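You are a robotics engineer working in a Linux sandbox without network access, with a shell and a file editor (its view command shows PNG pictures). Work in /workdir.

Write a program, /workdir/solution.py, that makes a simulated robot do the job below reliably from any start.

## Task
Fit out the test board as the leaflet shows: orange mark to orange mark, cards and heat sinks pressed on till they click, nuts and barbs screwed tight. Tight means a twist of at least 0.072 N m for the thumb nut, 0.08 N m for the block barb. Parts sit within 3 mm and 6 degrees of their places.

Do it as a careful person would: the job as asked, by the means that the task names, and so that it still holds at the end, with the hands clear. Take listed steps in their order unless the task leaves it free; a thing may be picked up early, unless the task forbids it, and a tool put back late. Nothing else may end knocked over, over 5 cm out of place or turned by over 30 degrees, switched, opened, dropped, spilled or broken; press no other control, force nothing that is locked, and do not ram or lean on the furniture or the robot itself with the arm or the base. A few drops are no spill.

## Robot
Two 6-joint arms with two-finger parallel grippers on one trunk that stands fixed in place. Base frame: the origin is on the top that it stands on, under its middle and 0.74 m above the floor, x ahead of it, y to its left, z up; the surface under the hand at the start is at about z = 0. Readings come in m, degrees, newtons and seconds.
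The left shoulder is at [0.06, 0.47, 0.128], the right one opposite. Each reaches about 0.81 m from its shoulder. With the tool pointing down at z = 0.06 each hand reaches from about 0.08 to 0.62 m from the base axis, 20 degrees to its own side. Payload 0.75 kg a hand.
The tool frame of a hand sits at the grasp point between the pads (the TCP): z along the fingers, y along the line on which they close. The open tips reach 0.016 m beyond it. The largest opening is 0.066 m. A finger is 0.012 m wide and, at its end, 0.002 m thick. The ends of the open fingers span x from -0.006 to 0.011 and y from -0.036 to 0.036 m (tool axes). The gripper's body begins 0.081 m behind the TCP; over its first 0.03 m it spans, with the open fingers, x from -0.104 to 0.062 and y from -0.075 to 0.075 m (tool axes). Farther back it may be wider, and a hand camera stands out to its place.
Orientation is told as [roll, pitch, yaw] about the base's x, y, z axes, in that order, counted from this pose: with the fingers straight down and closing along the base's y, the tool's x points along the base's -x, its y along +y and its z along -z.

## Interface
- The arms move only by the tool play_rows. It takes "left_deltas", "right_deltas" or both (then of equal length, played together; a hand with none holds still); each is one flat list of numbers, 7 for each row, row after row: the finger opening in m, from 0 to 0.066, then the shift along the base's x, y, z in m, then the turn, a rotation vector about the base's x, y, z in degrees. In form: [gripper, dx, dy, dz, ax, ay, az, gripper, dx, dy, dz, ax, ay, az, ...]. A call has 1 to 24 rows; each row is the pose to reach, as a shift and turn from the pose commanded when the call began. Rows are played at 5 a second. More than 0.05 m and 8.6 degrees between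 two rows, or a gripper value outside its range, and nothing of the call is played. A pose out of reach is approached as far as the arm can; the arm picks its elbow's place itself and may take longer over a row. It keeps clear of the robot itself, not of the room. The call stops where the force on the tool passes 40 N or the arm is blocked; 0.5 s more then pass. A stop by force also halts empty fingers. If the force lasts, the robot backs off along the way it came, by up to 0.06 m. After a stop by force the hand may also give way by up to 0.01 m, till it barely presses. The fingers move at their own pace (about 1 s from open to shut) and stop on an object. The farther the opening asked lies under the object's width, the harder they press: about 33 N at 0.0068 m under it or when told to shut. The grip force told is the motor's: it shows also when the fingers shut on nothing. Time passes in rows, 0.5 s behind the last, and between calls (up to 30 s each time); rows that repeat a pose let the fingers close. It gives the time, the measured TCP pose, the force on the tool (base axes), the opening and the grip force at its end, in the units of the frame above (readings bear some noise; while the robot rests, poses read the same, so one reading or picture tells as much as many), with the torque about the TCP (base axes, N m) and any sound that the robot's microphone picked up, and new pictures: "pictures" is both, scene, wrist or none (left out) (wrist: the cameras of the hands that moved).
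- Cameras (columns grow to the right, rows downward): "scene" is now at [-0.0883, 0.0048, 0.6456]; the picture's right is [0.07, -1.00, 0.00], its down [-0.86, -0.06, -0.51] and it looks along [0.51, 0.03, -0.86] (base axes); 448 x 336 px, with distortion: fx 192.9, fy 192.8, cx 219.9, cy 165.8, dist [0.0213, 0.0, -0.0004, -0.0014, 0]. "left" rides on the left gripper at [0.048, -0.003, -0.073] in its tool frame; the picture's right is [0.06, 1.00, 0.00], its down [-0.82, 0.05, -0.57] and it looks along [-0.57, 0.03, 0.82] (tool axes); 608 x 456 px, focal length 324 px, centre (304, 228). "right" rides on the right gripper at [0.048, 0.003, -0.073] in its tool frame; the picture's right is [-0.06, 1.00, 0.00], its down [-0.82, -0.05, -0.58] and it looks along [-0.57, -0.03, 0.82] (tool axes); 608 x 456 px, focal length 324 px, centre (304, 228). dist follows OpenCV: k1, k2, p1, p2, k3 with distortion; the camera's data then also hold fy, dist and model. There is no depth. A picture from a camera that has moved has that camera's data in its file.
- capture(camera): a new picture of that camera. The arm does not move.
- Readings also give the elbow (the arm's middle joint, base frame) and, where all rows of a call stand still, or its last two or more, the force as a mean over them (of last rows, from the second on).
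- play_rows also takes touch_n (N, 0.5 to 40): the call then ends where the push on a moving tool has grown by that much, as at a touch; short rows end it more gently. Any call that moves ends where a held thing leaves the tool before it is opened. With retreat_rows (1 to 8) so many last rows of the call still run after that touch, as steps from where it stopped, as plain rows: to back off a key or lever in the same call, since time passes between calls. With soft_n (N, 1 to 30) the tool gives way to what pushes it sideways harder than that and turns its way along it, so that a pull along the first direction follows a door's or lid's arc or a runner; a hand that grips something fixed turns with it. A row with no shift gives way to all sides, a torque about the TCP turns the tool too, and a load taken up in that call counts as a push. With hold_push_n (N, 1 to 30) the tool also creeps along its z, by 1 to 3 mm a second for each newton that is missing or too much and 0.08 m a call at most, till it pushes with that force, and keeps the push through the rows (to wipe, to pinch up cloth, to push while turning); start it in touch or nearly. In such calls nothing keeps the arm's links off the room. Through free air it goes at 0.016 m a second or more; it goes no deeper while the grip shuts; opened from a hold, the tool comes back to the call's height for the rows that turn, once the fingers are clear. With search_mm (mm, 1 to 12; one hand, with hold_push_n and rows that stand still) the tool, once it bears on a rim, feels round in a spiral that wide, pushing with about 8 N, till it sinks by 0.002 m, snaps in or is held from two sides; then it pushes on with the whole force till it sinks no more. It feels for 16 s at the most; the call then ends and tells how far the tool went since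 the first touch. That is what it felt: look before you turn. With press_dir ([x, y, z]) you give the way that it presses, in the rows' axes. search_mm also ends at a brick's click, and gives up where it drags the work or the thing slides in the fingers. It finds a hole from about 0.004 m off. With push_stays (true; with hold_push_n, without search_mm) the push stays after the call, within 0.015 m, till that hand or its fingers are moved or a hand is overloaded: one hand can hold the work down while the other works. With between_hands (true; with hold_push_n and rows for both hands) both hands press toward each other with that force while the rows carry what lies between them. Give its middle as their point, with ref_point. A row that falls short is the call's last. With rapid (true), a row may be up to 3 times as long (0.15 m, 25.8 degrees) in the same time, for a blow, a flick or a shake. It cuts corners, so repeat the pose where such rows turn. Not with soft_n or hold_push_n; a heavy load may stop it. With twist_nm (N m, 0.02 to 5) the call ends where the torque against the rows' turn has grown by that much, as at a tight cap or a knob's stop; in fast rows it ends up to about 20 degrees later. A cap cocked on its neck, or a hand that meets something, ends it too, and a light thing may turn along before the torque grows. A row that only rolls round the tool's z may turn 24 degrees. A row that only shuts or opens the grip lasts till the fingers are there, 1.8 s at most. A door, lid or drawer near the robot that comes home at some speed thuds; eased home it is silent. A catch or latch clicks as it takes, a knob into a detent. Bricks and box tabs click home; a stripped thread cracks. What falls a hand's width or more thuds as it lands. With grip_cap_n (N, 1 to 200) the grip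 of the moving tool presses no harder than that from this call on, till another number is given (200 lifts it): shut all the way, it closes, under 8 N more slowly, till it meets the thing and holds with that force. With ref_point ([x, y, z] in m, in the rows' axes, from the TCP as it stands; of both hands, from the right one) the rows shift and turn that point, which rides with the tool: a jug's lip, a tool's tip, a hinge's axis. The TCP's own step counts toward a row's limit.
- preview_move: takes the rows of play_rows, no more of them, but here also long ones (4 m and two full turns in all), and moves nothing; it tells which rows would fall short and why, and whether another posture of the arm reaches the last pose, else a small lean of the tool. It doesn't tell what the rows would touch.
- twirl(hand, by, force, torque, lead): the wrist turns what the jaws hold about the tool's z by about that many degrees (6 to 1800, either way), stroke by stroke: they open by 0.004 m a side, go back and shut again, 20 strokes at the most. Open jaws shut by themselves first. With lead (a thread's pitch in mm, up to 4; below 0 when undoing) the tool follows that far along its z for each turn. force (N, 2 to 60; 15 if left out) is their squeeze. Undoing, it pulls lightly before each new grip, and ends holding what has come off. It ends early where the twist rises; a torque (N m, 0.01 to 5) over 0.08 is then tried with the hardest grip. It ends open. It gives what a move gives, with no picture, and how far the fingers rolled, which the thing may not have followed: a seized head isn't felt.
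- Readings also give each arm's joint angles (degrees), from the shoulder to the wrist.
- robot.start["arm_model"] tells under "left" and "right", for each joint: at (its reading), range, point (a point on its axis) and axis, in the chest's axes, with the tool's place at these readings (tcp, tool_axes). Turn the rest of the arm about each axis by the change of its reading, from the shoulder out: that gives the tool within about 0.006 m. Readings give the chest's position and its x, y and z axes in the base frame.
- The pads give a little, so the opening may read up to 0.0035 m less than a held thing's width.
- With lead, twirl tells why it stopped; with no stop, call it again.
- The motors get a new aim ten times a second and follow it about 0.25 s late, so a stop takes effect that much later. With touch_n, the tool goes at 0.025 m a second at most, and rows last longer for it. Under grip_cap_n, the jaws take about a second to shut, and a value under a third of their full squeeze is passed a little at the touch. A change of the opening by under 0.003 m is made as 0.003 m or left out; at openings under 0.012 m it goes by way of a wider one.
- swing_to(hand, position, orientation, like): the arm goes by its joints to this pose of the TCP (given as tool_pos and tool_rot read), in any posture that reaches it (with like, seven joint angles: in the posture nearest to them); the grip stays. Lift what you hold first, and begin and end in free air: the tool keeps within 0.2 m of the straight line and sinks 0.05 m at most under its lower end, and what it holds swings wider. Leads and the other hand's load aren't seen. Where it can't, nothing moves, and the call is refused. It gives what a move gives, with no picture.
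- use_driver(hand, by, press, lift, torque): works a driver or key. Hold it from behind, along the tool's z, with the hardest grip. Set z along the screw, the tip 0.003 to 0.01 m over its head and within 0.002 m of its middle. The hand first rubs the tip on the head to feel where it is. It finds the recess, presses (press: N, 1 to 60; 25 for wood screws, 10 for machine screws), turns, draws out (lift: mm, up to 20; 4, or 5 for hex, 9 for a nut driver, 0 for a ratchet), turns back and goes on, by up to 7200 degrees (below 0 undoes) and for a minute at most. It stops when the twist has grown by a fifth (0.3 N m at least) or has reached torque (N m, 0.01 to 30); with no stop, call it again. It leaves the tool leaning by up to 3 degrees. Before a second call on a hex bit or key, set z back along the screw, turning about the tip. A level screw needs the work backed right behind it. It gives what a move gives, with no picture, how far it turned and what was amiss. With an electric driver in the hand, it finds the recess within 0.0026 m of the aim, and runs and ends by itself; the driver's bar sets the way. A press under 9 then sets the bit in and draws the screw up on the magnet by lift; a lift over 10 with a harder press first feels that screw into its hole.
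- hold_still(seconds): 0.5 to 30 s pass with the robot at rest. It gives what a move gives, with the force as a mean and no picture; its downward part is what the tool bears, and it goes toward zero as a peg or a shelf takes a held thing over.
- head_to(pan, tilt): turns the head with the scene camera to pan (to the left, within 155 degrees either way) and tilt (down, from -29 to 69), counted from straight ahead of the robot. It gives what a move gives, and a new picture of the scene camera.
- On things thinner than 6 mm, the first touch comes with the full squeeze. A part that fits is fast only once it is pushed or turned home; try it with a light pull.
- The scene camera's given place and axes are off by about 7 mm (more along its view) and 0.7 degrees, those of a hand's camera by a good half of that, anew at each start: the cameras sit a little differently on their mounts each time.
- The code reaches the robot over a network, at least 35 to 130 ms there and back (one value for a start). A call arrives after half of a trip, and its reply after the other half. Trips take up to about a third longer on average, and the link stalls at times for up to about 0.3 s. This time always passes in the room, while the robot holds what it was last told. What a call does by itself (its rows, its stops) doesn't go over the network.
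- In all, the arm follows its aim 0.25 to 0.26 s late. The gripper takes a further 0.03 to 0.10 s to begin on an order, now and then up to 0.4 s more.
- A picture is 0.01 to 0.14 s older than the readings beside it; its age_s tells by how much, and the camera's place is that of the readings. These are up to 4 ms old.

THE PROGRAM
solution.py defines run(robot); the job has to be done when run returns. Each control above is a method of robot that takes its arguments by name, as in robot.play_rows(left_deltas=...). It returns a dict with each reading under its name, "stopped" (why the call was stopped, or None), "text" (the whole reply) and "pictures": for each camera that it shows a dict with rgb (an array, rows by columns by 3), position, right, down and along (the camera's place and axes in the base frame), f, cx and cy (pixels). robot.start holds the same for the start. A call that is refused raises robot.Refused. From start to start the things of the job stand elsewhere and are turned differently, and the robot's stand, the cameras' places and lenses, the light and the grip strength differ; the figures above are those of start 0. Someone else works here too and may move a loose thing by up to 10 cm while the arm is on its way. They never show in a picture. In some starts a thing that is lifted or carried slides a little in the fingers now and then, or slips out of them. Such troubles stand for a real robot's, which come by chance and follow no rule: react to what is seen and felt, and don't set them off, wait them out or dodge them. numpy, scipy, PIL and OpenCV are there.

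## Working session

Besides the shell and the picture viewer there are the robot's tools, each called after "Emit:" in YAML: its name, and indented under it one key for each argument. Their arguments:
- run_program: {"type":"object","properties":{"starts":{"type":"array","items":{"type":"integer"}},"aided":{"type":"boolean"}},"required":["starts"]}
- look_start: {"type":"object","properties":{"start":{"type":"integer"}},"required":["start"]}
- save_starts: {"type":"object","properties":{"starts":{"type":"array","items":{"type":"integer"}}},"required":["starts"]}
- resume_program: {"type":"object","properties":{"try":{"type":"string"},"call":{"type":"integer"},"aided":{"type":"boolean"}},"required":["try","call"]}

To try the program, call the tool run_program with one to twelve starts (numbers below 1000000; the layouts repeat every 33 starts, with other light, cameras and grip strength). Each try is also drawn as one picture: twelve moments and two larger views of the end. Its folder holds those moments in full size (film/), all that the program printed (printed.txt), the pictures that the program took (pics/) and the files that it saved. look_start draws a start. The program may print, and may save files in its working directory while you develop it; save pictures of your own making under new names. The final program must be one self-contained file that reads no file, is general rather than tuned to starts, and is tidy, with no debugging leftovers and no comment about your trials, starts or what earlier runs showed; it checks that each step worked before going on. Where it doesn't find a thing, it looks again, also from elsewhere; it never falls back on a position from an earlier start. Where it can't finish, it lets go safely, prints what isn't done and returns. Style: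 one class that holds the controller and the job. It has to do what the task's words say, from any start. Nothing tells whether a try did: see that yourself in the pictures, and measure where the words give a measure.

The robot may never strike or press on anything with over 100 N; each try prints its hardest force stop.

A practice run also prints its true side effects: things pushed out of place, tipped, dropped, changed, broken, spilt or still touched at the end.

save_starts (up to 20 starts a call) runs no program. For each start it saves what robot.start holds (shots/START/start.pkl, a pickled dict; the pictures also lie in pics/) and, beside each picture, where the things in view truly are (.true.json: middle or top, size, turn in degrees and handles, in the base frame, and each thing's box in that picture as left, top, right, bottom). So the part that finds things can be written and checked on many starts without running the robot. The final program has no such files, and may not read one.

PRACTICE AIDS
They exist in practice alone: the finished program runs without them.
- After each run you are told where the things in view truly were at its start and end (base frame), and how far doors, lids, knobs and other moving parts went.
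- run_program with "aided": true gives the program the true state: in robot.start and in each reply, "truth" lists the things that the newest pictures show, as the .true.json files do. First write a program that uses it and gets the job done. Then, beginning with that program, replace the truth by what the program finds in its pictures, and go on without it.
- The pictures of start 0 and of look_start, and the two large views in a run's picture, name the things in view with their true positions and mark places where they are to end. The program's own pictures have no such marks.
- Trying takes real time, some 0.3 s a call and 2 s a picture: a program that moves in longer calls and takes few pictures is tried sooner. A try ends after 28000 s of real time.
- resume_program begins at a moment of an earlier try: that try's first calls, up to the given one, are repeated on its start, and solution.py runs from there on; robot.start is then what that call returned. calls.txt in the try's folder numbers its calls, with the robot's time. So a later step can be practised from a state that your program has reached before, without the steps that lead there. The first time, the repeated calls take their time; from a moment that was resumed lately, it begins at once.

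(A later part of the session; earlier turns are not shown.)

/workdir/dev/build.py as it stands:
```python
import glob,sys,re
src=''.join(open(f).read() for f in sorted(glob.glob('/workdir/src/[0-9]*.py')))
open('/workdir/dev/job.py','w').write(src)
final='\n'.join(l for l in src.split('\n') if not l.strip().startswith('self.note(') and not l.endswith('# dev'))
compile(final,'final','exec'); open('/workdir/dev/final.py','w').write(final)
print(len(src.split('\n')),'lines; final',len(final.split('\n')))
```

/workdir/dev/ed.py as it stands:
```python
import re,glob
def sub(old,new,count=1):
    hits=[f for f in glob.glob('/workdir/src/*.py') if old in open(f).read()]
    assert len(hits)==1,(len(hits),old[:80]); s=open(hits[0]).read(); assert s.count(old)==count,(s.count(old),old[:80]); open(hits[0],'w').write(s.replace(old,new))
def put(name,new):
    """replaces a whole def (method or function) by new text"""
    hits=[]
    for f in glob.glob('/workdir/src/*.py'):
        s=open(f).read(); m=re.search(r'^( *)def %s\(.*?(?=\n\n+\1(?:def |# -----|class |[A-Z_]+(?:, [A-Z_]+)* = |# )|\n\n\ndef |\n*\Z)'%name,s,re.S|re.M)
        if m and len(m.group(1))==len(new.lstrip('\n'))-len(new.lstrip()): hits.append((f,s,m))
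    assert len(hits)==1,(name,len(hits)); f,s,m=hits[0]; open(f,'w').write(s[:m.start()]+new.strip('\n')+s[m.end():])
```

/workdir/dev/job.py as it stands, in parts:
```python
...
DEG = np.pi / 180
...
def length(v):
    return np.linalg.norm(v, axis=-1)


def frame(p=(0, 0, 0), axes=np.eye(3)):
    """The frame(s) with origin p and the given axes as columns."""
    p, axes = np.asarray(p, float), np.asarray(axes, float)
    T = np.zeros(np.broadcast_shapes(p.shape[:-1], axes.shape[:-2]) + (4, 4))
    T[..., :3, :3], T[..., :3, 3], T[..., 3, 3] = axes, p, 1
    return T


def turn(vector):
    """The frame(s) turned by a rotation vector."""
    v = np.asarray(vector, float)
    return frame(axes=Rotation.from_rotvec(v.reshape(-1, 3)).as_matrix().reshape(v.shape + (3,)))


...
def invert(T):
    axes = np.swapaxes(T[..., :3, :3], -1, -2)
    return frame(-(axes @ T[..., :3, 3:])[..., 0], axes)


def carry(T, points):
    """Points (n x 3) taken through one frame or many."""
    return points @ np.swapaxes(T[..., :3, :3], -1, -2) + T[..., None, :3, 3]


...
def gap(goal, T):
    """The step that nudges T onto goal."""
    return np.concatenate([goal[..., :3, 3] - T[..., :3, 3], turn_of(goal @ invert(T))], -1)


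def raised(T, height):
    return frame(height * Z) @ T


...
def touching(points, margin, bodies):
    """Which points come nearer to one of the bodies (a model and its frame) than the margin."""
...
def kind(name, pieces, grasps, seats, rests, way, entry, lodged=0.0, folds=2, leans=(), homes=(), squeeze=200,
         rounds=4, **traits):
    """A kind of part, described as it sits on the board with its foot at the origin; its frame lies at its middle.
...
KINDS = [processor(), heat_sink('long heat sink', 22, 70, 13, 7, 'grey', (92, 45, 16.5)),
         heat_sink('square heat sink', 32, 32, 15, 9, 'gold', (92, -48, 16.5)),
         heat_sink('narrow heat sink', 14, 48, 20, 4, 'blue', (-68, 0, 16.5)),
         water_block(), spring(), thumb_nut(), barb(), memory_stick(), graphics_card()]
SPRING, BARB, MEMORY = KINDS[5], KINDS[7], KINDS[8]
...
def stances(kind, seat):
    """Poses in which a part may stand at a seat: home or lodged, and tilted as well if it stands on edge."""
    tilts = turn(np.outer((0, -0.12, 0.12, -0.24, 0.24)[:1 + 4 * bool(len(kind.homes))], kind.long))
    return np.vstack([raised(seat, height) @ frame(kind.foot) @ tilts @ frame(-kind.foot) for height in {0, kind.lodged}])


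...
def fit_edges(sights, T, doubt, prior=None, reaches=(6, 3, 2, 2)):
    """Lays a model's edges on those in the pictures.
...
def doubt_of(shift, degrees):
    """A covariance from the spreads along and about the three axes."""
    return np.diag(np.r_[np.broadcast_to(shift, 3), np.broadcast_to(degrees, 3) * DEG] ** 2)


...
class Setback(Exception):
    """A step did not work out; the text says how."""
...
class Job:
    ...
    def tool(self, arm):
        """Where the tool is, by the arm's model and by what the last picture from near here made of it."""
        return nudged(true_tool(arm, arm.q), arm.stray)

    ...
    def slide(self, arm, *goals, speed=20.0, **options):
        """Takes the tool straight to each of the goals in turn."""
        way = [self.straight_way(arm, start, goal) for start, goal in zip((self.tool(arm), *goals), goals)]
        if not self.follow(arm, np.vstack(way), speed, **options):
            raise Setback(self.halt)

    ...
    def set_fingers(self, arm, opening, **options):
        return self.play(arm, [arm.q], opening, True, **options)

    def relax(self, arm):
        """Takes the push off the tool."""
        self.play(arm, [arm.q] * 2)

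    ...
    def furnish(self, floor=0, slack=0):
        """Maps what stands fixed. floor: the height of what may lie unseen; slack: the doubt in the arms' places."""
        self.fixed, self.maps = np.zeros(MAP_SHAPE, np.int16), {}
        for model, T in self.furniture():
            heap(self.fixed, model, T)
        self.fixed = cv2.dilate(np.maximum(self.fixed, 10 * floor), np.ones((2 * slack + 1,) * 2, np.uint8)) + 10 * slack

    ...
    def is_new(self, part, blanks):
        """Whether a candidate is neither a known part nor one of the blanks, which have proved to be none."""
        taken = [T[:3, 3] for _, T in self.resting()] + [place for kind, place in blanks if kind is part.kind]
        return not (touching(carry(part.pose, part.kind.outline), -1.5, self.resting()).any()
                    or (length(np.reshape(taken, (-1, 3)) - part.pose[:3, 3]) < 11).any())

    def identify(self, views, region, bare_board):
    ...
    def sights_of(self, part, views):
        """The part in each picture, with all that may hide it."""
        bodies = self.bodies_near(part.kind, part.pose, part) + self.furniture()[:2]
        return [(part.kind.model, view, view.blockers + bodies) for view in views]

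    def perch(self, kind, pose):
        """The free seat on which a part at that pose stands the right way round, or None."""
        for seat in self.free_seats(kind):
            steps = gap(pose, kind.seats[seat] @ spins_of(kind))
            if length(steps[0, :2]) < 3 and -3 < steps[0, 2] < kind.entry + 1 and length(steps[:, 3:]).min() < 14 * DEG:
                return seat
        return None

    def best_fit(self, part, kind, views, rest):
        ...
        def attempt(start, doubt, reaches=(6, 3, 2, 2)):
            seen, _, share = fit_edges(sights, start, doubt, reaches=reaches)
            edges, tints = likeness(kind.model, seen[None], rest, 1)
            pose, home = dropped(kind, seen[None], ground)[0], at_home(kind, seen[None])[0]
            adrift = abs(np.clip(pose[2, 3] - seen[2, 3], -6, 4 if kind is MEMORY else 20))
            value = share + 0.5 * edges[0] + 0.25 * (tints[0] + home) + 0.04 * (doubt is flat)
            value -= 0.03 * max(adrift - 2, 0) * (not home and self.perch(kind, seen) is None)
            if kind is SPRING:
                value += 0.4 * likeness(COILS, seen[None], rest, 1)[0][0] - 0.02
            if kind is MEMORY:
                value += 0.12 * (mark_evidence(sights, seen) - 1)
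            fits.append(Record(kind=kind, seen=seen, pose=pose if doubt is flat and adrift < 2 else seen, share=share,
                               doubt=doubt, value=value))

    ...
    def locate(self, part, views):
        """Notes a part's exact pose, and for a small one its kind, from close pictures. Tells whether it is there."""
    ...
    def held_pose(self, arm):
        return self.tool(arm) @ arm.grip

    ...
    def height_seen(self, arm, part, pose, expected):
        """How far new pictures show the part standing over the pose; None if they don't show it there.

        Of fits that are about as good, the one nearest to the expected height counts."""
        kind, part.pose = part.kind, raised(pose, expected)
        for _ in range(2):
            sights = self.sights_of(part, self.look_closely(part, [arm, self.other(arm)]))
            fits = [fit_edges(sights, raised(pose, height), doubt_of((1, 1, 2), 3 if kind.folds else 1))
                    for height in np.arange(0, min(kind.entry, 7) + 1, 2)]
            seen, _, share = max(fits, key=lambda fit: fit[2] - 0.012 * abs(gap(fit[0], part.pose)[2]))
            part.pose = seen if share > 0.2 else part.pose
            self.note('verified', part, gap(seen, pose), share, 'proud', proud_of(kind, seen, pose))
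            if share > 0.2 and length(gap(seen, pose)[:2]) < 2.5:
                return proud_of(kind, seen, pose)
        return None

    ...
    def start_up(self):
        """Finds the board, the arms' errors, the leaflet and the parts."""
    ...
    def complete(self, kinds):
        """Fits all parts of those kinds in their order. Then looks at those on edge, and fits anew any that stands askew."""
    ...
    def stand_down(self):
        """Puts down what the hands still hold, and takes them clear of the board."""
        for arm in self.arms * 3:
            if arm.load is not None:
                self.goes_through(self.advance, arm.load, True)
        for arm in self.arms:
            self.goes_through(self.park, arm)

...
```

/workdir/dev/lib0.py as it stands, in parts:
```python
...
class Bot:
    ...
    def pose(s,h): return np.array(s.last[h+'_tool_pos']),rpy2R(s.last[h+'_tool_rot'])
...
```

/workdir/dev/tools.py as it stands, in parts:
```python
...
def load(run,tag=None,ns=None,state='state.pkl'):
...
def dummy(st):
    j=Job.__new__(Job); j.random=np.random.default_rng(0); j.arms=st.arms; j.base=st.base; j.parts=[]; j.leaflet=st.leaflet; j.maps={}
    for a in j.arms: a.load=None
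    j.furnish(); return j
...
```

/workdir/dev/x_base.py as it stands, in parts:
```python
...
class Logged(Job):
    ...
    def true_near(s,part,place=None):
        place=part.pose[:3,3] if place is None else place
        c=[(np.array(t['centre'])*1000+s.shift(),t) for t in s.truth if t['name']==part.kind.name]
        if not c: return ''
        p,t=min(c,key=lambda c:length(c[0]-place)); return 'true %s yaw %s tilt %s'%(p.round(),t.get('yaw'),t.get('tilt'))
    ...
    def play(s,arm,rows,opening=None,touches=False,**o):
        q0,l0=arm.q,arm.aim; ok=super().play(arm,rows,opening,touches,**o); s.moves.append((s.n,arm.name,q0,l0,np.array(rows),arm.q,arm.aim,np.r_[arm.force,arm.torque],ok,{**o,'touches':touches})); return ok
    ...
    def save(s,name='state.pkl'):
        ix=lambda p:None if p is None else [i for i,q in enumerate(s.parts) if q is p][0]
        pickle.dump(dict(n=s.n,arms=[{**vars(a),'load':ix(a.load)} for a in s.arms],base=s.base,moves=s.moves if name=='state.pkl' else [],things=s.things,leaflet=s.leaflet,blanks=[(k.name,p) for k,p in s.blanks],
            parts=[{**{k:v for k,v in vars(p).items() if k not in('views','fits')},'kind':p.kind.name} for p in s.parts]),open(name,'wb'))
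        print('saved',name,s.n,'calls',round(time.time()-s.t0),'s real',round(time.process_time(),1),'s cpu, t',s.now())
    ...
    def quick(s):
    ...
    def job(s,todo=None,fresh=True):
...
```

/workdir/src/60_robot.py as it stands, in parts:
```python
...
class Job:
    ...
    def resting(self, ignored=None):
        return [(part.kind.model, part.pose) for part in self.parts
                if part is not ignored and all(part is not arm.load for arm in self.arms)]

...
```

View /workdir/v/a.png

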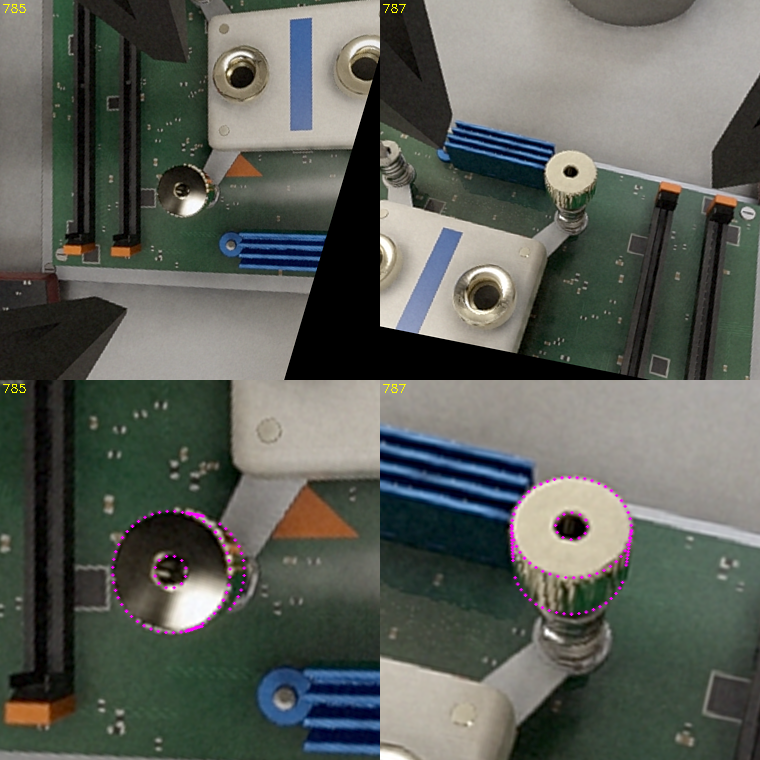

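```bash
cd /workdir/dev; cat > e21.py <<'E'
"""locate at seats: positives and negatives"""
import re,multiprocessing as mp
from tools import *
def events():
    E=[]
    for d in sorted(glob.glob('/workdir/runs/031_*')):
        seen={}
        for line in open(d+'/out.txt'):
            m=re.match(r'\s*(\d+) verified.*?(mounting spring|thumb nut|water block|block barb|processor) at \[(.*?)\]',line)
            if m:
                seen[m.group(2)]=seen.get(m.group(2),0)+1
                if seen[m.group(2)] in(1,3): E.append((os.path.basename(d),int(m.group(1)),m.group(2),np.array(m.group(3).split(),float)))
    return E
def one(e):
    run,n,name,p=e; kind=KIND[name]; out=[]
    V,st=load(run,ns=range(n-8,n+1)); V=V[-2:]
    j=dummy(st); j.parts=[Record(kind=KIND[k],pose=T,seat=s,failures=0) for k,T,s in V[-1].parts]
    i=np.argmin(length(kind.seats[:,:3,3]-p))
    part=min((q for q in j.parts if q.kind is kind),key=lambda q:length(q.pose[:3,3]-p))
    def ask(k,s,tag):
        c=Record(kind=k,pose=raised(k.seats[s],k.lodged),seat=None,failures=0); ok=j.locate(c,V) and j.is_new(c,[]); f=max(c.fits,key=lambda f:f.value)
        out.append('%s %-16s %s %s %d %s value %.2f share %.2f at %s perch %s'%(tag,k.name,'FOUND' if ok else 'none ',run[-7:],n,f.kind.name[-5:],f.value,f.share,gap(f.seen,k.seats[s])[:3].round(1),j.perch(f.kind,f.seen)))
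    j.parts=[q for q in j.parts if q is not part]; j.furnish()
    ask(kind,i,'pos')
    part.pose,part.seat=kind.seats[i],i; j.parts.append(part); j.furnish()
    if name=='mounting spring': ask(KINDS[6],i,'neg')
    if name=='water block': ask(BARB,0,'neg'); ask(SPRING,n%4,'neg')
    if name=='processor': ask(KINDS[4],0,'neg')
    return out
if __name__=='__main__':
    with mp.Pool(2) as P: R=sorted(r for rs in P.imap(one,events(),2) for r in rs)
    print('\n'.join(R))
E
time ./py e21.py > /tmp/o.txt; cut -c1-27 /tmp/o.txt | uniq -c; grep "^neg.*FOUND\|^pos.*none" /tmp/o.txt; grep "^neg.*none" /tmp/o.txt | sed 's/\(.*\)value \(.*\)/\2 \1/' | sort -n | tail -6;  grep "^pos.*FOUND.*None" /tmp/o.txt
```

```text
     11 neg block barb       none  
     11 neg mounting spring  none  
     22 neg thumb nut        none  
     11 neg water block      none  
     11 pos block barb       none  
     21 pos mounting spring  FOUND 
      1 pos mounting spring  none  
     11 pos processor        FOUND 
     21 pos thumb nut        FOUND 
      1 pos thumb nut        none  
     11 pos water block      FOUND 
pos block barb       none  start69 1252  barb value 0.68 share 0.48 at [0.1 0.6 0.2] perch 0
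pos block barb       none  start83 1001  barb value 0.54 share 0.44 at [ 0.1 -0.8  0.7] perch 1
pos block barb       none  start84 1135  barb value 0.54 share 0.54 at [ 0.7  0.3 -0.1] perch 1
pos block barb       none  start86 1257  barb value 0.74 share 0.59 at [-0.1  0.7  0.4] perch 0
pos block barb       none  start87 1080  barb value 0.49 share 0.49 at [ 0.3  0.3 -0.2] perch 1
pos block barb       none  start88 1130  barb value 0.42 share 0.42 at [ 0.3  0.5 -1.3] perch 1
pos block barb       none  start90 1140  barb value 0.45 share 0.45 at [-0.3  0.7 -0.1] perch 1
pos block barb       none  start92 1221  barb value 0.77 share 0.52 at [-0.1 -0.5  0.2] perch 1
pos block barb       none  start93 1346  barb value 0.52 share 0.52 at [ 0.6 -0.8 -0.8] perch 1
pos block barb       none  start94 1049  barb value 0.48 share 0.48 at [ 0.4  0.7 -1.2] perch 0
pos block barb       none  start96 1061  barb value 0.53 share 0.53 at [-0.7  0.5 -0.5] perch 1
pos mounting spring  none  start84 443 pring value 0.62 share 0.47 at [-0.1  0.1  1.1] perch 0
pos thumb nut        none  start93 785 b nut value 0.67 share 0.54 at [ 0.1 -0.5  1.2] perch 1
0.47 share 0.13 at [-10.7  -4.9  -7. ] perch None neg thumb nut        none  start84 443 pring 
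0.47 share 0.20 at [  7.8  -4.5 -16.8] perch None neg thumb nut        none  start86 439 pring 
0.49 share 0.19 at [-8.8  0.4  1.9] perch None neg thumb nut        none  start69 516 b nut 
0.50 share 0.16 at [10.  -3.9 -1.4] perch None neg thumb nut        none  start88 397 pring 
0.51 share 0.16 at [-4.3 -1.   1.4] perch None neg thumb nut        none  start88 464 pring 
0.64 share 0.20 at [  8.8  11.6 -14. ] perch None neg mounting spring  none  start90 304 pring 
real	4m42.934s
user	9m15.153s
sys	0m1.042s
```

```bash
cd /workdir/dev; cat > e22.py <<'E'
"""shares of perched fits: positives and negatives"""
from e21 import *
def one(e):
    run,n,name,p=e; kind=KIND[name]; out=[]
    V,st=load(run,ns=range(n-8,n+1)); V=V[-2:]
    j=dummy(st); j.parts=[Record(kind=KIND[k],pose=T,seat=s,failures=0) for k,T,s in V[-1].parts]
    i=np.argmin(length(kind.seats[:,:3,3]-p))
    part=min((q for q in j.parts if q.kind is kind),key=lambda q:length(q.pose[:3,3]-p))
    def ask(k,s,tag):
        c=Record(kind=k,pose=raised(k.seats[s],k.lodged),seat=None,failures=0); S=j.sights_of(c,V)
        F=[fit_edges(S,T,doubt_of((1,1,2),3),reaches=(6,3,2,2)) for T in stances(k,k.seats[s])]
        F=[f for f in F if j.perch(k,f[0]) is not None]
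        out.append((tag,k.name,max([f[2] for f in F],default=0)))
    j.parts=[q for q in j.parts if q is not part]; j.furnish()
    ask(kind,i,'pos')
    part.pose,part.seat=kind.seats[i],i; j.parts.append(part); j.furnish()
    if name=='mounting spring': ask(KINDS[6],i,'neg'); ask(BARB,int(p[1]<0),'neg')
    if name=='water block': ask(BARB,0,'neg');ask(BARB,1,'neg'); [ask(SPRING,s,'neg') for s in range(4)]
    if name=='processor': ask(KINDS[4],0,'neg')
    return out
if __name__=='__main__':
    with mp.Pool(2) as P: R=sorted(r for rs in P.imap(one,events(),2) for r in rs)
    import itertools
    for k,g in itertools.groupby(R,lambda r:r[:2]): print(k,' '.join('%.2f'%r[2] for r in g))
E
time ./py e22.py
```

```text
('neg', 'block barb') 0.11 0.12 0.14 0.14 0.14 0.15 0.15 0.17 0.17 0.18 0.18 0.18 0.18 0.18 0.18 0.19 0.19 0.19 0.20 0.20 0.20 0.20 0.20 0.20 0.21 0.21 0.21 0.22 0.22 0.22 0.22 0.22 0.23 0.23 0.24 0.25 0.25 0.26 0.26 0.27 0.27 0.29 0.33 0.44
('neg', 'mounting spring') 0.00 0.00 0.00 0.00 0.00 0.16 0.17 0.18 0.19 0.19 0.19 0.19 0.20 0.20 0.20 0.21 0.21 0.21 0.21 0.21 0.21 0.21 0.22 0.22 0.22 0.22 0.23 0.23 0.23 0.23 0.24 0.24 0.24 0.24 0.25 0.25 0.25 0.26 0.26 0.28 0.30 0.33 0.34 0.35
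('neg', 'thumb nut') 0.14 0.15 0.15 0.15 0.15 0.16 0.16 0.16 0.16 0.16 0.16 0.17 0.17 0.18 0.19 0.19 0.19 0.19 0.19 0.19 0.19 0.20
('neg', 'water block') 0.07 0.08 0.09 0.09 0.09 0.10 0.11 0.11 0.11 0.12 0.12
('pos', 'block barb') 0.41 0.44 0.45 0.47 0.47 0.47 0.50 0.52 0.52 0.54 0.60
('pos', 'mounting spring') 0.45 0.45 0.46 0.47 0.47 0.49 0.50 0.50 0.50 0.50 0.51 0.53 0.53 0.53 0.54 0.54 0.56 0.57 0.57 0.59 0.61 0.63
('pos', 'processor') 0.59 0.62 0.62 0.62 0.69 0.70 0.71 0.71 0.72 0.72 0.75
('pos', 'thumb nut') 0.46 0.47 0.48 0.48 0.51 0.51 0.53 0.53 0.54 0.54 0.54 0.55 0.55 0.58 0.60 0.60 0.60 0.60 0.61 0.62 0.63 0.66
('pos', 'water block') 0.42 0.43 0.45 0.46 0.47 0.48 0.48 0.49 0.50 0.50 0.51
real	0m9.854s
user	0m18.091s
sys	0m0.247s
```

```bash
cd /workdir; cat > /tmp/v.py <<'E'
import re,glob,collections
D=collections.defaultdict(list)
for f in sorted(glob.glob('/workdir/runs/03[012]_*/out.txt'))+sorted(glob.glob('/workdir/runs/02[89]_*/out.txt')):
    for l in open(f):
        m=re.match(r'\s*(\d+) verified \[(.*?)\] ([\d.]+) proud (\S+) (.*?) at',l)
        if m: D[m.group(5)].append((float(m.group(3)),f.split('/')[-2],m.group(1),m.group(2),m.group(4)))
for k,v in D.items():
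    v.sort(); print(k,len(v),' '.join('%.2f'%x[0] for x in v[:14]))
    for x in v:
        if x[0]<0.37 and 'graph' not in k: print('     ',x)
E
python3 /tmp/v.py
```

```text
processor 25 0.59 0.59 0.62 0.62 0.62 0.63 0.67 0.68 0.69 0.70 0.70 0.70 0.71 0.71
long heat sink 27 0.63 0.65 0.65 0.66 0.67 0.68 0.69 0.69 0.70 0.73 0.73 0.74 0.74 0.75
square heat sink 23 0.56 0.58 0.61 0.62 0.63 0.65 0.65 0.67 0.68 0.69 0.70 0.70 0.70 0.71
narrow heat sink 25 0.60 0.60 0.61 0.62 0.63 0.64 0.64 0.64 0.66 0.66 0.67 0.68 0.68 0.68
water block 25 0.42 0.43 0.44 0.46 0.46 0.46 0.47 0.47 0.47 0.47 0.47 0.48 0.48 0.48
mounting spring 89 0.44 0.45 0.45 0.45 0.45 0.45 0.46 0.46 0.46 0.47 0.47 0.47 0.47 0.47
thumb nut 86 0.17 0.17 0.45 0.46 0.46 0.46 0.48 0.49 0.49 0.49 0.50 0.50 0.51 0.51
      (0.17, '028_start53', '821', '-0.1 -0.1 4.3 | 0.2 0.1 -0.0', '4.29')
      (0.17, '028_start53', '825', '1.4 0.6 -0.4 | 0.7 -0.4 -0.0', '-0.39')
block barb 41 0.41 0.43 0.44 0.45 0.47 0.47 0.47 0.48 0.48 0.48 0.48 0.48 0.48 0.48
memory stick 94 0.17 0.24 0.30 0.35 0.38 0.38 0.39 0.40 0.44 0.48 0.57 0.59 0.60 0.60
      (0.17, '031_start96', '1429', '-0.1 1.2 7.3 | 1.9 -7.3 -0.2', '15.92')
      (0.24, '031_start93', '1742', '1.9 -0.2 6.8 | 0.2 -2.2 0.3', '9.41')
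      (0.3, '031_start93', '1758', '-0.2 -1.2 3.6 | -3.3 0.4 0.1', '4.20')
      (0.35, '031_start93', '1726', '0.4 -0.5 9.3 | -3.3 0.2 -0.0', '9.71')
graphics card 29 0.22 0.23 0.24 0.25 0.41 0.46 0.46 0.48 0.50 0.50 0.50 0.51 0.51 0.51
```

```bash
cd /workdir/dev; cat > /tmp/x.py <<'E'
from ed import *
sub("""            value -= 0.03 * max(adrift - 2, 0) * (not home and self.perch(kind, seen) is None)
""","""            if self.perch(kind, seen) is not None:
                value = max(value, share + 0.33 * (share > 0.38))
            elif not home:
                value -= 0.03 * max(adrift - 2, 0)
""")
sub("""        return not (touching(carry(part.pose, part.kind.outline), -1.5, self.resting()).any()
                    or (length(np.reshape(taken, (-1, 3)) - part.pose[:3, 3]) < 11).any())
""","""        if (length(np.reshape(taken, (-1, 3)) - part.pose[:3, 3]) < 11).any():
            return False
        overlaps = touching(carry(part.pose, part.kind.outline), -1.5, self.resting()).any()
        return not overlaps or self.perch(part.kind, part.pose) is not None
""")
sub("""            part.pose = seen if share > 0.2 else part.pose
""","""            part.pose = seen if share > 0.3 else part.pose
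""")
sub("""            if share > 0.2 and length(gap(seen, pose)[:2]) < 2.5:""","""            if share > 0.3 and length(gap(seen, pose)[:2]) < 2.5:""")
E
PYTHONPATH=. python3 /tmp/x.py; python3 build.py; ./py lint.py; cat ../src/60_robot.py | sed -n 1,460p
```

```text
2769 lines; final 2740
undefined set()
self? {'note'}
unused ['run', '__init__', 'run'] []
[ True  True] [] True


# ------------------------------------------------------------------------------------ the job

STAND_OFF, LIFT, STROKE = 35.0, 40.0, 150 * DEG
PLAY = (5.0, 11.0)  # By how much the fingers open beyond a part's width: where it is tight, and elsewhere.
STOP_COST = 3.0


class Setback(Exception):
    """A step did not work out; the text says how."""


FAULTS = (Setback, ArithmeticError, LookupError, ValueError)  # A reckoning that comes to nothing is a setback, too.


class Job:
    """The controller of both arms and the job that they do."""

    def __init__(self, robot):
        self.robot = robot
        self.random = np.random.default_rng(0)
        self.arms = [Record(name=name, shoulder=frame(place), errors=np.zeros(23), doubt=np.diag(ARM_SPREAD ** 2),
                            sightings=[], bias=np.zeros(6), opening=66.0, load=None, stray=np.zeros(6))
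                     for name, place in SHOULDERS.items()]
        self.base, self.parts, self.leaflet = np.eye(4), [], None
        self.fixed, self.maps, self.blanks, self.written_off = None, {}, [], {}
        self.missed_at, self.sought, self.mishaps = None, None, []
        self.clock, self.clicked, self.halt = 0.0, False, None
        self.read(robot.start)
        for arm in self.arms:
            arm.aim, arm.adrift = arm.q, True

    # -------------------------------------------------------------------------- readings and rows

    def call(self, control, **arguments):
        try:
            reply = getattr(self.robot, control)(**arguments)
        except self.robot.Refused as refusal:
            raise Setback(f'{control} was refused ({refusal})') from None
        self.read(reply)
        heard = ' '.join(line for line in reply['text'].splitlines() if 'heard' in line)
        self.clicked = 'snap' in heard or 'click' in heard or self.clicked and 'pop' not in heard
        return reply

    def report(self, text):
        print(f'{self.clock:6.0f} s  {text}', flush=True)

    def read(self, reply):
        self.clock = reply.get('t', self.clock)
        for arm in self.arms:
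            if f'{arm.name}_tool_pos' in reply:
                axes = Rotation.from_euler('xyz', reply[f'{arm.name}_tool_rot'], degrees=True).as_matrix()
                place = 1000 * np.array(reply[f'{arm.name}_tool_pos']) - SHOULDERS[arm.name]
                arm.q = inverse(frame(place, axes) @ DOWN)
                arm.width = 1000 * reply[f'{arm.name}_grip_width']
                arm.squeeze = reply[f'{arm.name}_gripper_force']  # dev
                arm.force = np.array(reply[f'{arm.name}_force'])
                arm.torque = np.array(reply[f'{arm.name}_ft_torque'])  # dev
                arm.angles = list(reply[f'{arm.name}_joint angles'])

    def tool(self, arm):
        """Where the tool is, by the arm's model and by what the last picture from near here made of it."""
        return nudged(true_tool(arm, arm.q), arm.stray)

    def play(self, arm, rows, opening=None, touches=False, **options):
        """Plays rows of joint readings to reach. Tells whether the call ran to its end.

        A joint that is to move is led by the dead band of its friction. One that is to stay is aimed at the middle
        of that band, where its motor's jitter does not stir it.
        touches: the tool may be held up short of the last row, and then goes on bearing on what it has met."""
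        if arm.adrift:
            self.anchor(arm)
        arm.opening = arm.opening if opening is None else float(np.clip(opening, 0, 66))
        start, anchor, idle, aims = arm.q, arm.q, np.full(6, 2), []
        lead = arm.aim - start - dead_band(start)[0] - arm.bias
        for q in rows:
            middle, half = dead_band(q)
            moving = np.abs(q - anchor) > 0.02 * DEG
            idle = np.where(moving, 0, idle + 1)
            lead = np.where(moving, np.sign(q - anchor) * half, lead * (touches | (idle < 2)))
            anchor = np.where(moving, q, anchor)
            aims.append(q + middle + arm.bias + lead)
        tools = forward(np.array([arm.aim, *aims]))
        steps, strides = gap(tools[1:], tools[0]), gap(tools[1:], tools[:-1])
        if length(strides[:, :3]).max() > 48 or length(strides[:, 3:]).max() > 8.2 * DEG:
            options['rapid'] = True
        deltas = np.c_[np.full(len(aims), arm.opening / 1000), steps[:, :3] / 1000, steps[:, 3:] / DEG]
        reply = self.call('play_rows', **{f'{arm.name}_deltas': deltas.ravel().tolist()}, pictures='none', **options)
        arm.aim, self.halt = aims[-1], reply['stopped'] or 'out of reach' in reply['text'] and 'a pose is out of reach'
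        if self.halt:
            for each in self.arms:
                each.aim, each.adrift = each.q, True
            return False
        if not touches:
            arm.bias += 0.2 * (anchor != start) * np.clip(rows[-1] - arm.q, -0.5 * DEG, 0.5 * DEG)
        return True

    def anchor(self, arm):
        """Commands the arm's present pose outright, so that the rows' origin is known exactly again."""
        aim = arm.q + dead_band(arm.q)[0]
        tool = frame(SHOULDERS[arm.name]) @ forward(aim) @ DOWN
        with contextlib.suppress(Setback):
            self.call('swing_to', hand=arm.name, position=(tool[:3, 3] / 1000).tolist(), like=arm.angles,
                      orientation=Rotation.from_matrix(tool[:3, :3]).as_euler('xyz', degrees=True).tolist())
            arm.aim, arm.adrift = aim, False

    def follow(self, arm, way, speed=60.0, opening=None, rest=0, **options):
        """Moves along a way of joint readings at up to speed mm a row, easing off at its end.

        The more weight the shoulder bears, the slower it turns, above all when it lifts a large part."""
        way = np.vstack([arm.q, way])
        tools = forward(way)
        steps = gap(tools[1:], tools[:-1])
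        strides = np.diff(way, axis=0) / DEG
        heavy = (strides[:, 1] < 0) & (arm.load is not None and arm.load.kind.radius > 50)
        pace = np.maximum(9.5 - (7 + 2.3 * heavy) * np.abs(weight_moments(way[1:])[:, 0]), 0.6)
        cost = np.max([length(steps[:, :3]) / speed, length(steps[:, 3:]) / (min(speed / 3.5, 19) * DEG),
                       np.abs(strides[:, 1]) / pace, np.abs(strides[:, 2]) / 10], 0)
        clock = np.r_[0, np.cumsum(cost + 1e-9)]
        times = np.linspace(0, clock[-1], int(np.ceil(clock[-1] + 0.3)) + 1)[1:]
        if clock[-1] * speed > 40:
            times = np.r_[times[:-1] * (1 - 0.2 / len(times)), clock[-1] - 0.2 * times[0], clock[-1]]
        rows = np.stack([np.interp(np.r_[times, [clock[-1]] * rest], clock, joint) for joint in way.T], -1)
        return all(self.play(arm, part, opening, **options) for part in np.array_split(rows, -(-len(rows) // 24)))

    def straight_way(self, arm, start, goal):
        step = gap(goal, start)
        count = int(max(length(step[:3]) / 6, length(step[3:]) / (4 * DEG))) + 2
        return joints_for(arm, nudged(start, np.linspace(0, 1, count)[1:, None] * step - arm.stray))

    def arc_way(self, start, goal):
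        a, b = to_cylinder(start), to_cylinder(goal)
        count = int(np.max(np.abs(b - a) / (1.5 * DEG, 12, 12, 4 * DEG, 4 * DEG, 6 * DEG))) + 2
        return from_cylinder(np.linspace(a, b, count)[1:])

    def slide(self, arm, *goals, speed=20.0, **options):
        """Takes the tool straight to each of the goals in turn."""
        way = [self.straight_way(arm, start, goal) for start, goal in zip((self.tool(arm), *goals), goals)]
        if not self.follow(arm, np.vstack(way), speed, **options):
            raise Setback(self.halt)

    def settle(self, arm, goal, point, leeway, tries=5):
        """Brings a point that rides on the tool (a frame in its axes) to where it is with the tool at the goal.

        leeway: how far it may stay off, along and about the three axes. Each try stirs the joints as little as it can."""
        for _ in range(tries):
            place = self.tool(arm) @ point
            miss = gap(goal @ point, place) / leeway
            if length(miss) < 1:
                return
            base = shoulder_frame(arm)
            slopes = np.kron(np.eye(2), base[:3, :3]) @ jacobian(
                arm.q + joint_errors(arm, arm.q), (invert(base) @ place)[:3, 3]) / leeway[:, None]
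            choices = slopes * grid(*[(0, 1)] * 6)[1:, None]
            effort = 0.01 * (slopes ** 2).sum(0) + 0.2 / (2 * DEG) ** 2
            steps = np.linalg.solve(choices.transpose(0, 2, 1) @ choices + np.diag(effort), (miss @ choices)[..., None])[..., 0]
            left = ((miss - steps @ slopes.T) ** 2).sum(1) + steps ** 2 @ effort + 0.4 * ((choices * JITTER) ** 2).sum((1, 2))
            step = steps[np.argmin(left)]
            if not self.play(arm, [arm.q + step / max(np.abs(step).max() / (4 * DEG), 1)] * 3):
                raise Setback(self.halt)

    def set_fingers(self, arm, opening, **options):
        return self.play(arm, [arm.q], opening, True, **options)

    def relax(self, arm):
        """Takes the push off the tool."""
        self.play(arm, [arm.q] * 2)

    # -------------------------------------------------------------------------- room to move

    def furnish(self, floor=0, slack=0):
        """Maps what stands fixed. floor: the height of what may lie unseen; slack: the doubt in the arms' places."""
        self.fixed, self.maps = np.zeros(MAP_SHAPE, np.int16), {}
        for model, T in self.furniture():
            heap(self.fixed, model, T)
        self.fixed = cv2.dilate(np.maximum(self.fixed, 10 * floor), np.ones((2 * slack + 1,) * 2, np.uint8)) + 10 * slack

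    def furniture(self):
        return [(BOARD, UPRIGHT), (STORES, UPRIGHT), (ROOM, UPRIGHT), (MAST, self.base),
                *[(ARM_FOOT, arm.shoulder) for arm in self.arms],
                (LEAFLET_ROOM, UPRIGHT) if self.leaflet is None else (LEAFLET, self.leaflet)]

    def resting(self, ignored=None):
        return [(part.kind.model, part.pose) for part in self.parts
                if part is not ignored and all(part is not arm.load for arm in self.arms)]

    def heights(self, ignored=None):
        """The height maps, one for each margin, of all that stands fixed and of the parts at rest."""
        bodies = self.resting(ignored)
        key = b''.join(T.tobytes() for _, T in bodies)
        if key not in self.maps:
            heights = self.fixed.copy()
            for model, T in bodies:
                heap(heights, model, T)
            self.maps = dict([*self.maps.items()][-1:] + [(key, with_margins(heights))])
        return self.maps[key]

    def other(self, arm):
        return self.arms[arm is self.arms[0]]

    def free_arms(self):
        return [arm for arm in self.arms if arm.load is None]

    def bodies(self, arm, q=None, opening=None):
        upper, fore, tool = true_links(arm, arm.q if q is None else q)
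        return hand_bodies(tool, arm.width if opening is None else opening) + [(FORE, fore), (UPPER, upper)]

    def is_free(self, arm, q, level=0, opening=None, ignored=None, alone=False):
        """Whether the arm is in range and clear at each row of q, by the margin of that level at least.

        From level 1 on, what the hand holds counts too. alone: as if the other arm were not there."""
        free, level = within_range(arm, q), np.broadcast_to(level, len(q))
        free[free] = off_own_body(arm, q[free]) > np.minimum(4 * level[free] - 3, 5)
        points, least = hand_points(arm.width if opening is None else opening)
        if arm.load is not None and arm.load is not ignored:
            held = carry(arm.grip, arm.load.kind.outline)
            points, least = np.vstack([points, held]), np.r_[least, np.full(len(held), -1)]
        maps, count, other = self.heights(ignored), len(points), self.other(arm)
        neighbours = self.bodies(other)
        if other.load is not None and other.load is not ignored:
            neighbours.append((other.load.kind.model, self.tool(other) @ other.grip))
        for rows in np.array_split(np.flatnonzero(free), free.sum() // 600 + 1) if free.any() else ():
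            upper, fore, tool = np.float32(true_links(arm, q[rows]))
            wanted = level[rows, None]
            places = np.hstack([carry(T, np.float32(own))
                                for T, own in ((tool, points), (fore, FORE_POINTS), (upper, UPPER_POINTS))])
            levels = np.hstack([np.maximum(wanted, least), np.tile(np.clip(wanted, 2, 3), places.shape[1] - count)])
            hit = 10 * places[..., 2] < maps.take(levels * maps[0].size + cell_of(places))
            hit[:, :count] &= (wanted > 0) | (least >= 0)
            clear = ~hit.any(1)
            if not alone:
                clear[clear] = ~touching(places[clear], np.take(MARGINS, np.maximum(levels[clear], 2)), neighbours).any(1)
            free[rows] = clear
        return free

    def route(self, arm, goal, tries=120):
        """A clear way of joint readings to the goal, or None. The margins grow with the distance from its ends."""
        ends = np.array([to_cylinder(arm.q), to_cylinder(goal)])
        tools = true_tool(arm, np.array([arm.q, goal]))
        for k in range(tries):
            size = min(k / 40, 1) * self.random.uniform(0.3, 1)
            bends = ends + size * (self.random.normal(size=(2, 6)) * (0.25, 70, 50, 0.2, 0.2, 0.5) + (0, -30, 170, 0, 0, 0))
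            bends[:, 3:5] += size * self.random.random() * ((0, np.pi) - ends[:, 3:5])
            bends[:, 1] = np.minimum(bends[:, 1], np.sqrt(np.maximum(600 ** 2 - bends[:, 2] ** 2, 0)))
            stops = [arm.q, *(from_cylinder(bends) if k else []), goal]
            way = np.vstack([self.arc_way(a, b) for a, b in zip(stops, stops[1:])])
            marks = carry(true_tool(arm, way), HAND_MARKS)[:, None] - carry(tools, HAND_MARKS)
            away = length(marks).mean(-1)
            level = np.minimum(np.digitize(away.min(1), (12, 28, 55, 100)), 4 - 3 * k // tries)
            excused = (away[:, 0] < 8) | ((away[:, 0] < 40) & ~within_range(arm, way) & within_range(arm, way, -3 * DEG))
            if (self.is_free(arm, way, level) | excused).all():
                return way
        return None

    def travel(self, arm, goal, **options):
        """Goes to the joint readings by a clear way; the other arm makes room if it has to."""
        other = self.other(arm)
        if other.load is None and length(true_tool(arm, goal)[:2, 3] - self.tool(other)[:2, 3]) < 380:
            self.park(other)
        way, arm.stray = self.route(arm, goal), np.zeros(6)
        if way is None and other.load is None and self.park(other):
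            way = self.route(arm, goal)
        if way is None:
            raise Setback(f'no clear way for the {arm.name} arm')
        if not self.follow(arm, way, 50 if arm.load is None else 36, **options):
            raise Setback(self.halt)

    def parking(self, arm, outward):
        side = 1 if arm.name == 'left' else -1
        return from_cylinder(np.array([side * outward * DEG, 230, 300, 0, np.pi, 0]))

    def park(self, arm):
        """Takes the arm out of the other's way. Tells whether it moved."""
        places = np.array([self.parking(arm, outward) for outward in (25, 15, 5, -5)])
        if np.abs(places - arm.q).max(1).min() < 5 * DEG and self.is_free(arm, arm.q[None], 3)[0]:
            return False
        for goal in places[self.is_free(arm, places, 3)]:
            way = self.route(arm, goal)
            if way is not None:
                return self.follow(arm, way, 50)
        return False

    # -------------------------------------------------------------------------- pictures and calibration

    def shoot(self, camera):
        picture = self.call('capture', camera=camera)['pictures'][camera]
        pose = facing(picture['along'], picture['down'], 1000 * np.array(picture['position']))
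        return Record(rgb=np.ascontiguousarray(picture['rgb'], np.uint8), pose=pose, f=picture['f'],
                      centre=np.array([picture['cx'], picture['cy']]) - 0.5)

    def look(self, arm):
        """A picture of the hand's camera. Where it shows the board, the arm's model learns from it."""
        view = self.shoot(arm.name)
        view.arm, view.width, view.cover = arm, arm.width, self.bodies(self.other(arm))
        view.q = inverse(frame(-np.array(SHOULDERS[arm.name])) @ view.pose @ invert(MOUNTS[arm.name]))
        view.pose, slope = camera_model(arm, view.q)
        spread = np.sqrt(np.diag(slope @ arm.doubt @ slope.T))
        slack = float(np.clip(np.ceil(3 * (length(spread[:2]) + 250 * length(spread[3:]))), 7, 60))
        pixels, depth = project(view, np.c_[PADS, np.full(len(PADS), BOARD_TOP)])
        seen = ((pixels > 0) & (pixels < view.rgb.shape[1::-1])).all(1) & (depth > 0) & (depth < 380)
        view.fix, guess = None, view.pose
        for _ in range(0 if seen.sum() < 25 else 1 if slack < 12 else 7):
            view.fix = view.fix or locate_by_pads(view, slack)
            view.pose = nudged(guess, slope @ np.linalg.cholesky(arm.doubt) @ self.random.normal(size=23))
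        if view.fix:
            arm.sightings.append((view.q, view.fix[0], np.linalg.inv(view.fix[1] + doubt_of(0.15, 0.03))))
            refit_arm(arm)
        self.place_view(view)
        arm.stray = gap(view.tool, true_tool(arm, view.q))
        return view

    def place_view(self, view):
        """Sets where a picture was taken, by the arm's model and by the pads that it shows."""
        view.pose = camera_model(view.arm, view.q)[0]
        if view.fix:
            own, model = np.linalg.inv(view.fix[1]), np.linalg.inv(doubt_of(0.3, 0.06))
            view.pose = nudged(view.pose, np.linalg.solve(own + model, own @ gap(view.fix[0], view.pose)))
        view.tool = view.pose @ invert(mount_frame(view.arm))
        view.blockers = hand_bodies(view.tool, view.width)[:2] + self.bodies(view.arm, view.q)[3:] + view.cover
        return view

    def set_base(self, base):
        for arm in self.arms:
            shoulder = base @ frame(SHOULDERS[arm.name])
            if arm.sightings:
                arm.errors[10:13] -= gap(shoulder, arm.shoulder)[:3]
            arm.shoulder = shoulder
        self.base = base

    def find_board(self):
        """Sets the world frame roughly, by the green board in the scene camera's picture."""
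        for arm in self.arms:
            self.follow(arm, self.arc_way(arm.q, self.parking(arm, 0)), 50)
        for pan in (0, 20, -20):
            self.call('head_to', pan=pan, tilt=58)
            view = self.shoot('scene')
            top = from_above(view, view.rgb, (50, -350), (110, 190), 4, BOARD_TOP)
            green = cv2.morphologyEx(is_green(top).astype(np.uint8), cv2.MORPH_OPEN, np.ones((2, 2)))
            green = cv2.morphologyEx(green, cv2.MORPH_CLOSE, np.ones((7, 7)))
            share = cv2.blur(green.astype(np.float32), (61, 57), borderType=cv2.BORDER_CONSTANT)
            if share.max() > 0.35:
                middle = np.argwhere(share > 0.97 * share.max()).mean(0) * 4 + (50, -350)
                return self.set_base(frame((32 - middle[0], -middle[1], 0)))
        raise Setback('the board is not in sight')

    def camera_at(self, arm, spots, slant, distances, count, row=110):
        """Joint readings of random views that show the spots above the fingers, from up to that slant."""
        draw = self.random.uniform
        sight = unit(np.c_[draw(-slant, slant, (count, 2)), -np.ones(count)])
        eyes = facing(sight, about(Z, draw(-np.pi, np.pi, count))[:, :3, 1], spots - draw(*distances, (count, 1)) * sight)
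        mount = mount_frame(arm)
        return joints_for(arm, eyes @ invert(facing(mount[:3, :3] @ (0, row - 228, 324), Y, mount[:3, 3])))

    def reaches(self, arm, q):
        """Takes the open hand there. Tells whether a way led there."""
        try:
            self.travel(arm, q, rest=2)
        except Setback:
            return False
        if arm.width < 64:
            self.set_fingers(arm, 66)
        return True

    def visit(self, arm, q):
        return self.look(arm) if self.reaches(arm, q) else None

    def calibrate(self, arm):
        """Looks at the board from the places that tell most about the arm's errors. Gives the pictures."""
        spots = np.c_[self.random.uniform((-30, -80), (80, 80), (2500, 2)), np.full(2500, BOARD_TOP)]
        q = self.camera_at(arm, spots, 0.9, (215, 310), 2500, 120)
        q = q[within_range(arm, q, 4 * DEG) & self.is_free(arm, q, 2)][:150]
        slopes = np.array([camera_model(arm, row)[1] for row in q]) / np.r_[[0.3] * 3, [0.06 * DEG] * 3][:, None]
        views = []
        while len(arm.sightings) < 8:
            if len(views) > 20 or not len(q):
                raise Setback(f'the {arm.name} camera cannot make out the board')
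            gain = np.linalg.slogdet(np.eye(6) + slopes @ arm.doubt @ slopes.transpose(0, 2, 1))[1]
            best = np.argmax(gain - 0.5 * np.abs(q - arm.q).max(1))
            views.append(self.visit(arm, q[best]))
            q, slopes = np.delete(q, best, 0), np.delete(slopes, best, 0)
        self.set_base(frame(arm.errors[10:13] * (1, 1, 0)) @ self.base)
        self.park(arm)
        self.find_fingers(arm)
        return [view for view in views if view]

    def find_fingers(self, arm):
        """Learns where the camera sits on the hand, from the fingers' outlines at three openings."""
        mount, sights = mount_frame(arm), []
        for opening in (20, 42, 66):
            self.follow(arm, [arm.q], opening=opening, rest=3)
            view = self.shoot(arm.name)
            view.pose = mount
            sights += [(build(placed(frame(side * arm.width / 2 * Y), FINGER_LINES[side].pieces)), view, ())
                       for side in (-1, 1)]
        fits = [fit_edges(sights, frame(dz * Z), doubt_of((0.6, 0.6, 3), (0.2, 0.2, 1)), UPRIGHT, (6, 3, 2))
                for dz in (-4, 0, 4)]
        tool, doubt, share = max(fits, key=lambda fit: fit[2])
        lever = np.eye(6)
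        lever[:3, 3:] = np.cross(np.eye(3), mount[:3, 3]).T
        if share > 0.25:
            weight = np.linalg.inv(lever @ (doubt + doubt_of(0.25, 0.25)) @ lever.T)
            arm.sightings.append((None, invert(tool) @ mount, weight))
            refit_arm(arm)

    def shown(self, view, spots, heights):
        """Which spots on the table a picture shows from near enough and past all that stands in the way."""
        rays = view.pose[:3, 3] - spots
        seen = (length(rays) < 430) & (rays[:, 2] > 0.62 * length(rays)) & (project(view, spots)[1] > 0)
        pixels = np.clip(project(view, spots)[0], 0, np.array(view.open.shape[::-1]) - 1).astype(int)
        seen &= view.open[pixels[:, 1], pixels[:, 0]]
        line = spots[seen] + rays[seen] * np.array([0.03, 0.06, 0.12, 0.2, 0.35, 0.6])[:, None, None]
        seen[seen] = (line[..., 2] > height_at(heights, line)).all(0)
        return seen

    def survey(self, views, region, times):
        """Adds pictures till all of the region has been seen that many times, as far as the arms get to see it."""
        heights, spots = self.ground(), grid(*[np.arange(low, high, 22) for low, high in region.T])
        spots = np.c_[spots, height_at(heights, spots) + 6]
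        spots = spots[spots[:, 2] < 36]

        def tally(view):
            view.open = ~outline_mask(view, view.blockers, 10)
            view.open[:10] = view.open[380:] = view.open[:, :10] = view.open[:, -10:] = False
            return self.shown(view, spots, heights)

        counts = sum(map(tally, views), np.zeros(len(spots)))
        for arm in sorted(self.free_arms(), key=lambda arm: not views or views[-1].arm is not arm):
            q = self.camera_at(arm, self.random.choice(spots, 2500), 0.45, (270, 330), 2500, 100)
            q = q[within_range(arm, q, 2 * DEG) & self.is_free(arm, q, 3, 66, alone=True)][:300]
            mount = mount_frame(arm)
            blank = Record(rgb=np.zeros((456, 608)), f=324.0, centre=np.array([304, 228]), pose=mount,
                           blockers=hand_bodies(UPRIGHT, 66)[:2])
            tally(blank)
            sights = np.array([self.shown(Record(**{**vars(blank), 'pose': pose}), spots, heights)
                               for pose in true_tool(arm, q) @ mount]).reshape(len(q), len(spots))
            own = length(spots - arm.shoulder[:3, 3]) < length(spots - self.other(arm).shoulder[:3, 3]) + 60
            while len(q):
                gains = sights @ (np.maximum(times - counts, 0) ** 2 * own) / times
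                best = np.argmax(gains * (1 - 0.08 * np.abs(q - arm.q).max(1)))
                if gains[best] < 0.006 * len(spots) + 1:
                    break
                view, sights[best] = self.visit(arm, q[best]), False
                if view:
                    views.append(view)
                    counts += tally(view)
```

```bash
cd /workdir; cat > solution.py <<'E'
import sys; sys.path.insert(0,'/workdir/dev')
from x_base import *
class T(Logged):
    drop=(); tilt=(); count=0
    def insert(s,arm,pose):
        super().insert(arm,pose)
        if arm.load.kind.name in s.drop:
            s.drop=[n for n in s.drop if n!=arm.load.kind.name]; print('FORCED DROP'); s.relax(arm); s.set_fingers(arm,arm.grasp.width+8); s.play(arm,[arm.q]*3); raise Setback('forced')
    def let_go(s,arm):
        k=arm.load.kind
        if len(k.homes) and s.clicked and s.perch(k,s.held_pose(arm)) is not None:
            s.count+=1
            if s.count in s.tilt:
                P=s.held_pose(arm)@frame(k.foot+(0,0,4)); sign=s.sign
                s.slide(arm,P@turn(sign*15*DEG*k.long)@invert(P)@s.tool(arm),speed=3,rest=2,touches=True); print('FORCED TILT',arm.force)
        super().let_go(arm)
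    def note(s,what,part,*a):
        super().note(what,part,*a)
        if what in('inspected','perched'): print('       ',s.true_near(part))
def run(robot):
    Logged.patience=700; Logged.limit=1300; j=T(robot); n=j.start_no
    plan={87:(8,[2],1),90:(8,[1],-1),84:(9,[1],1),113:(9,[],1)}
    if n in plan:
        k,j.tilt,j.sign=plan[n]
        try:
            if n==113: j.start_up(); j.complete([KINDS[0],KINDS[8]]); j.complete([KINDS[9]])
            else: j.quick() or j.start_up(); j.complete([KINDS[k]])
            j.stand_down()
        except Exception: print(traceback.format_exc())
        finally: j.save()
    else:
        todo,j.drop={96:([4,5,6],['thumb nut']),83:([4,5,6],['thumb nut','mounting spring']),92:([4,7],['block barb','water block']),94:([0,1,2],['processor','long heat sink']),86:([4,7,5],['block barb','mounting spring'])}[n]
        j.job(todo,fresh='quick')
E
```

```text
(no output)
```

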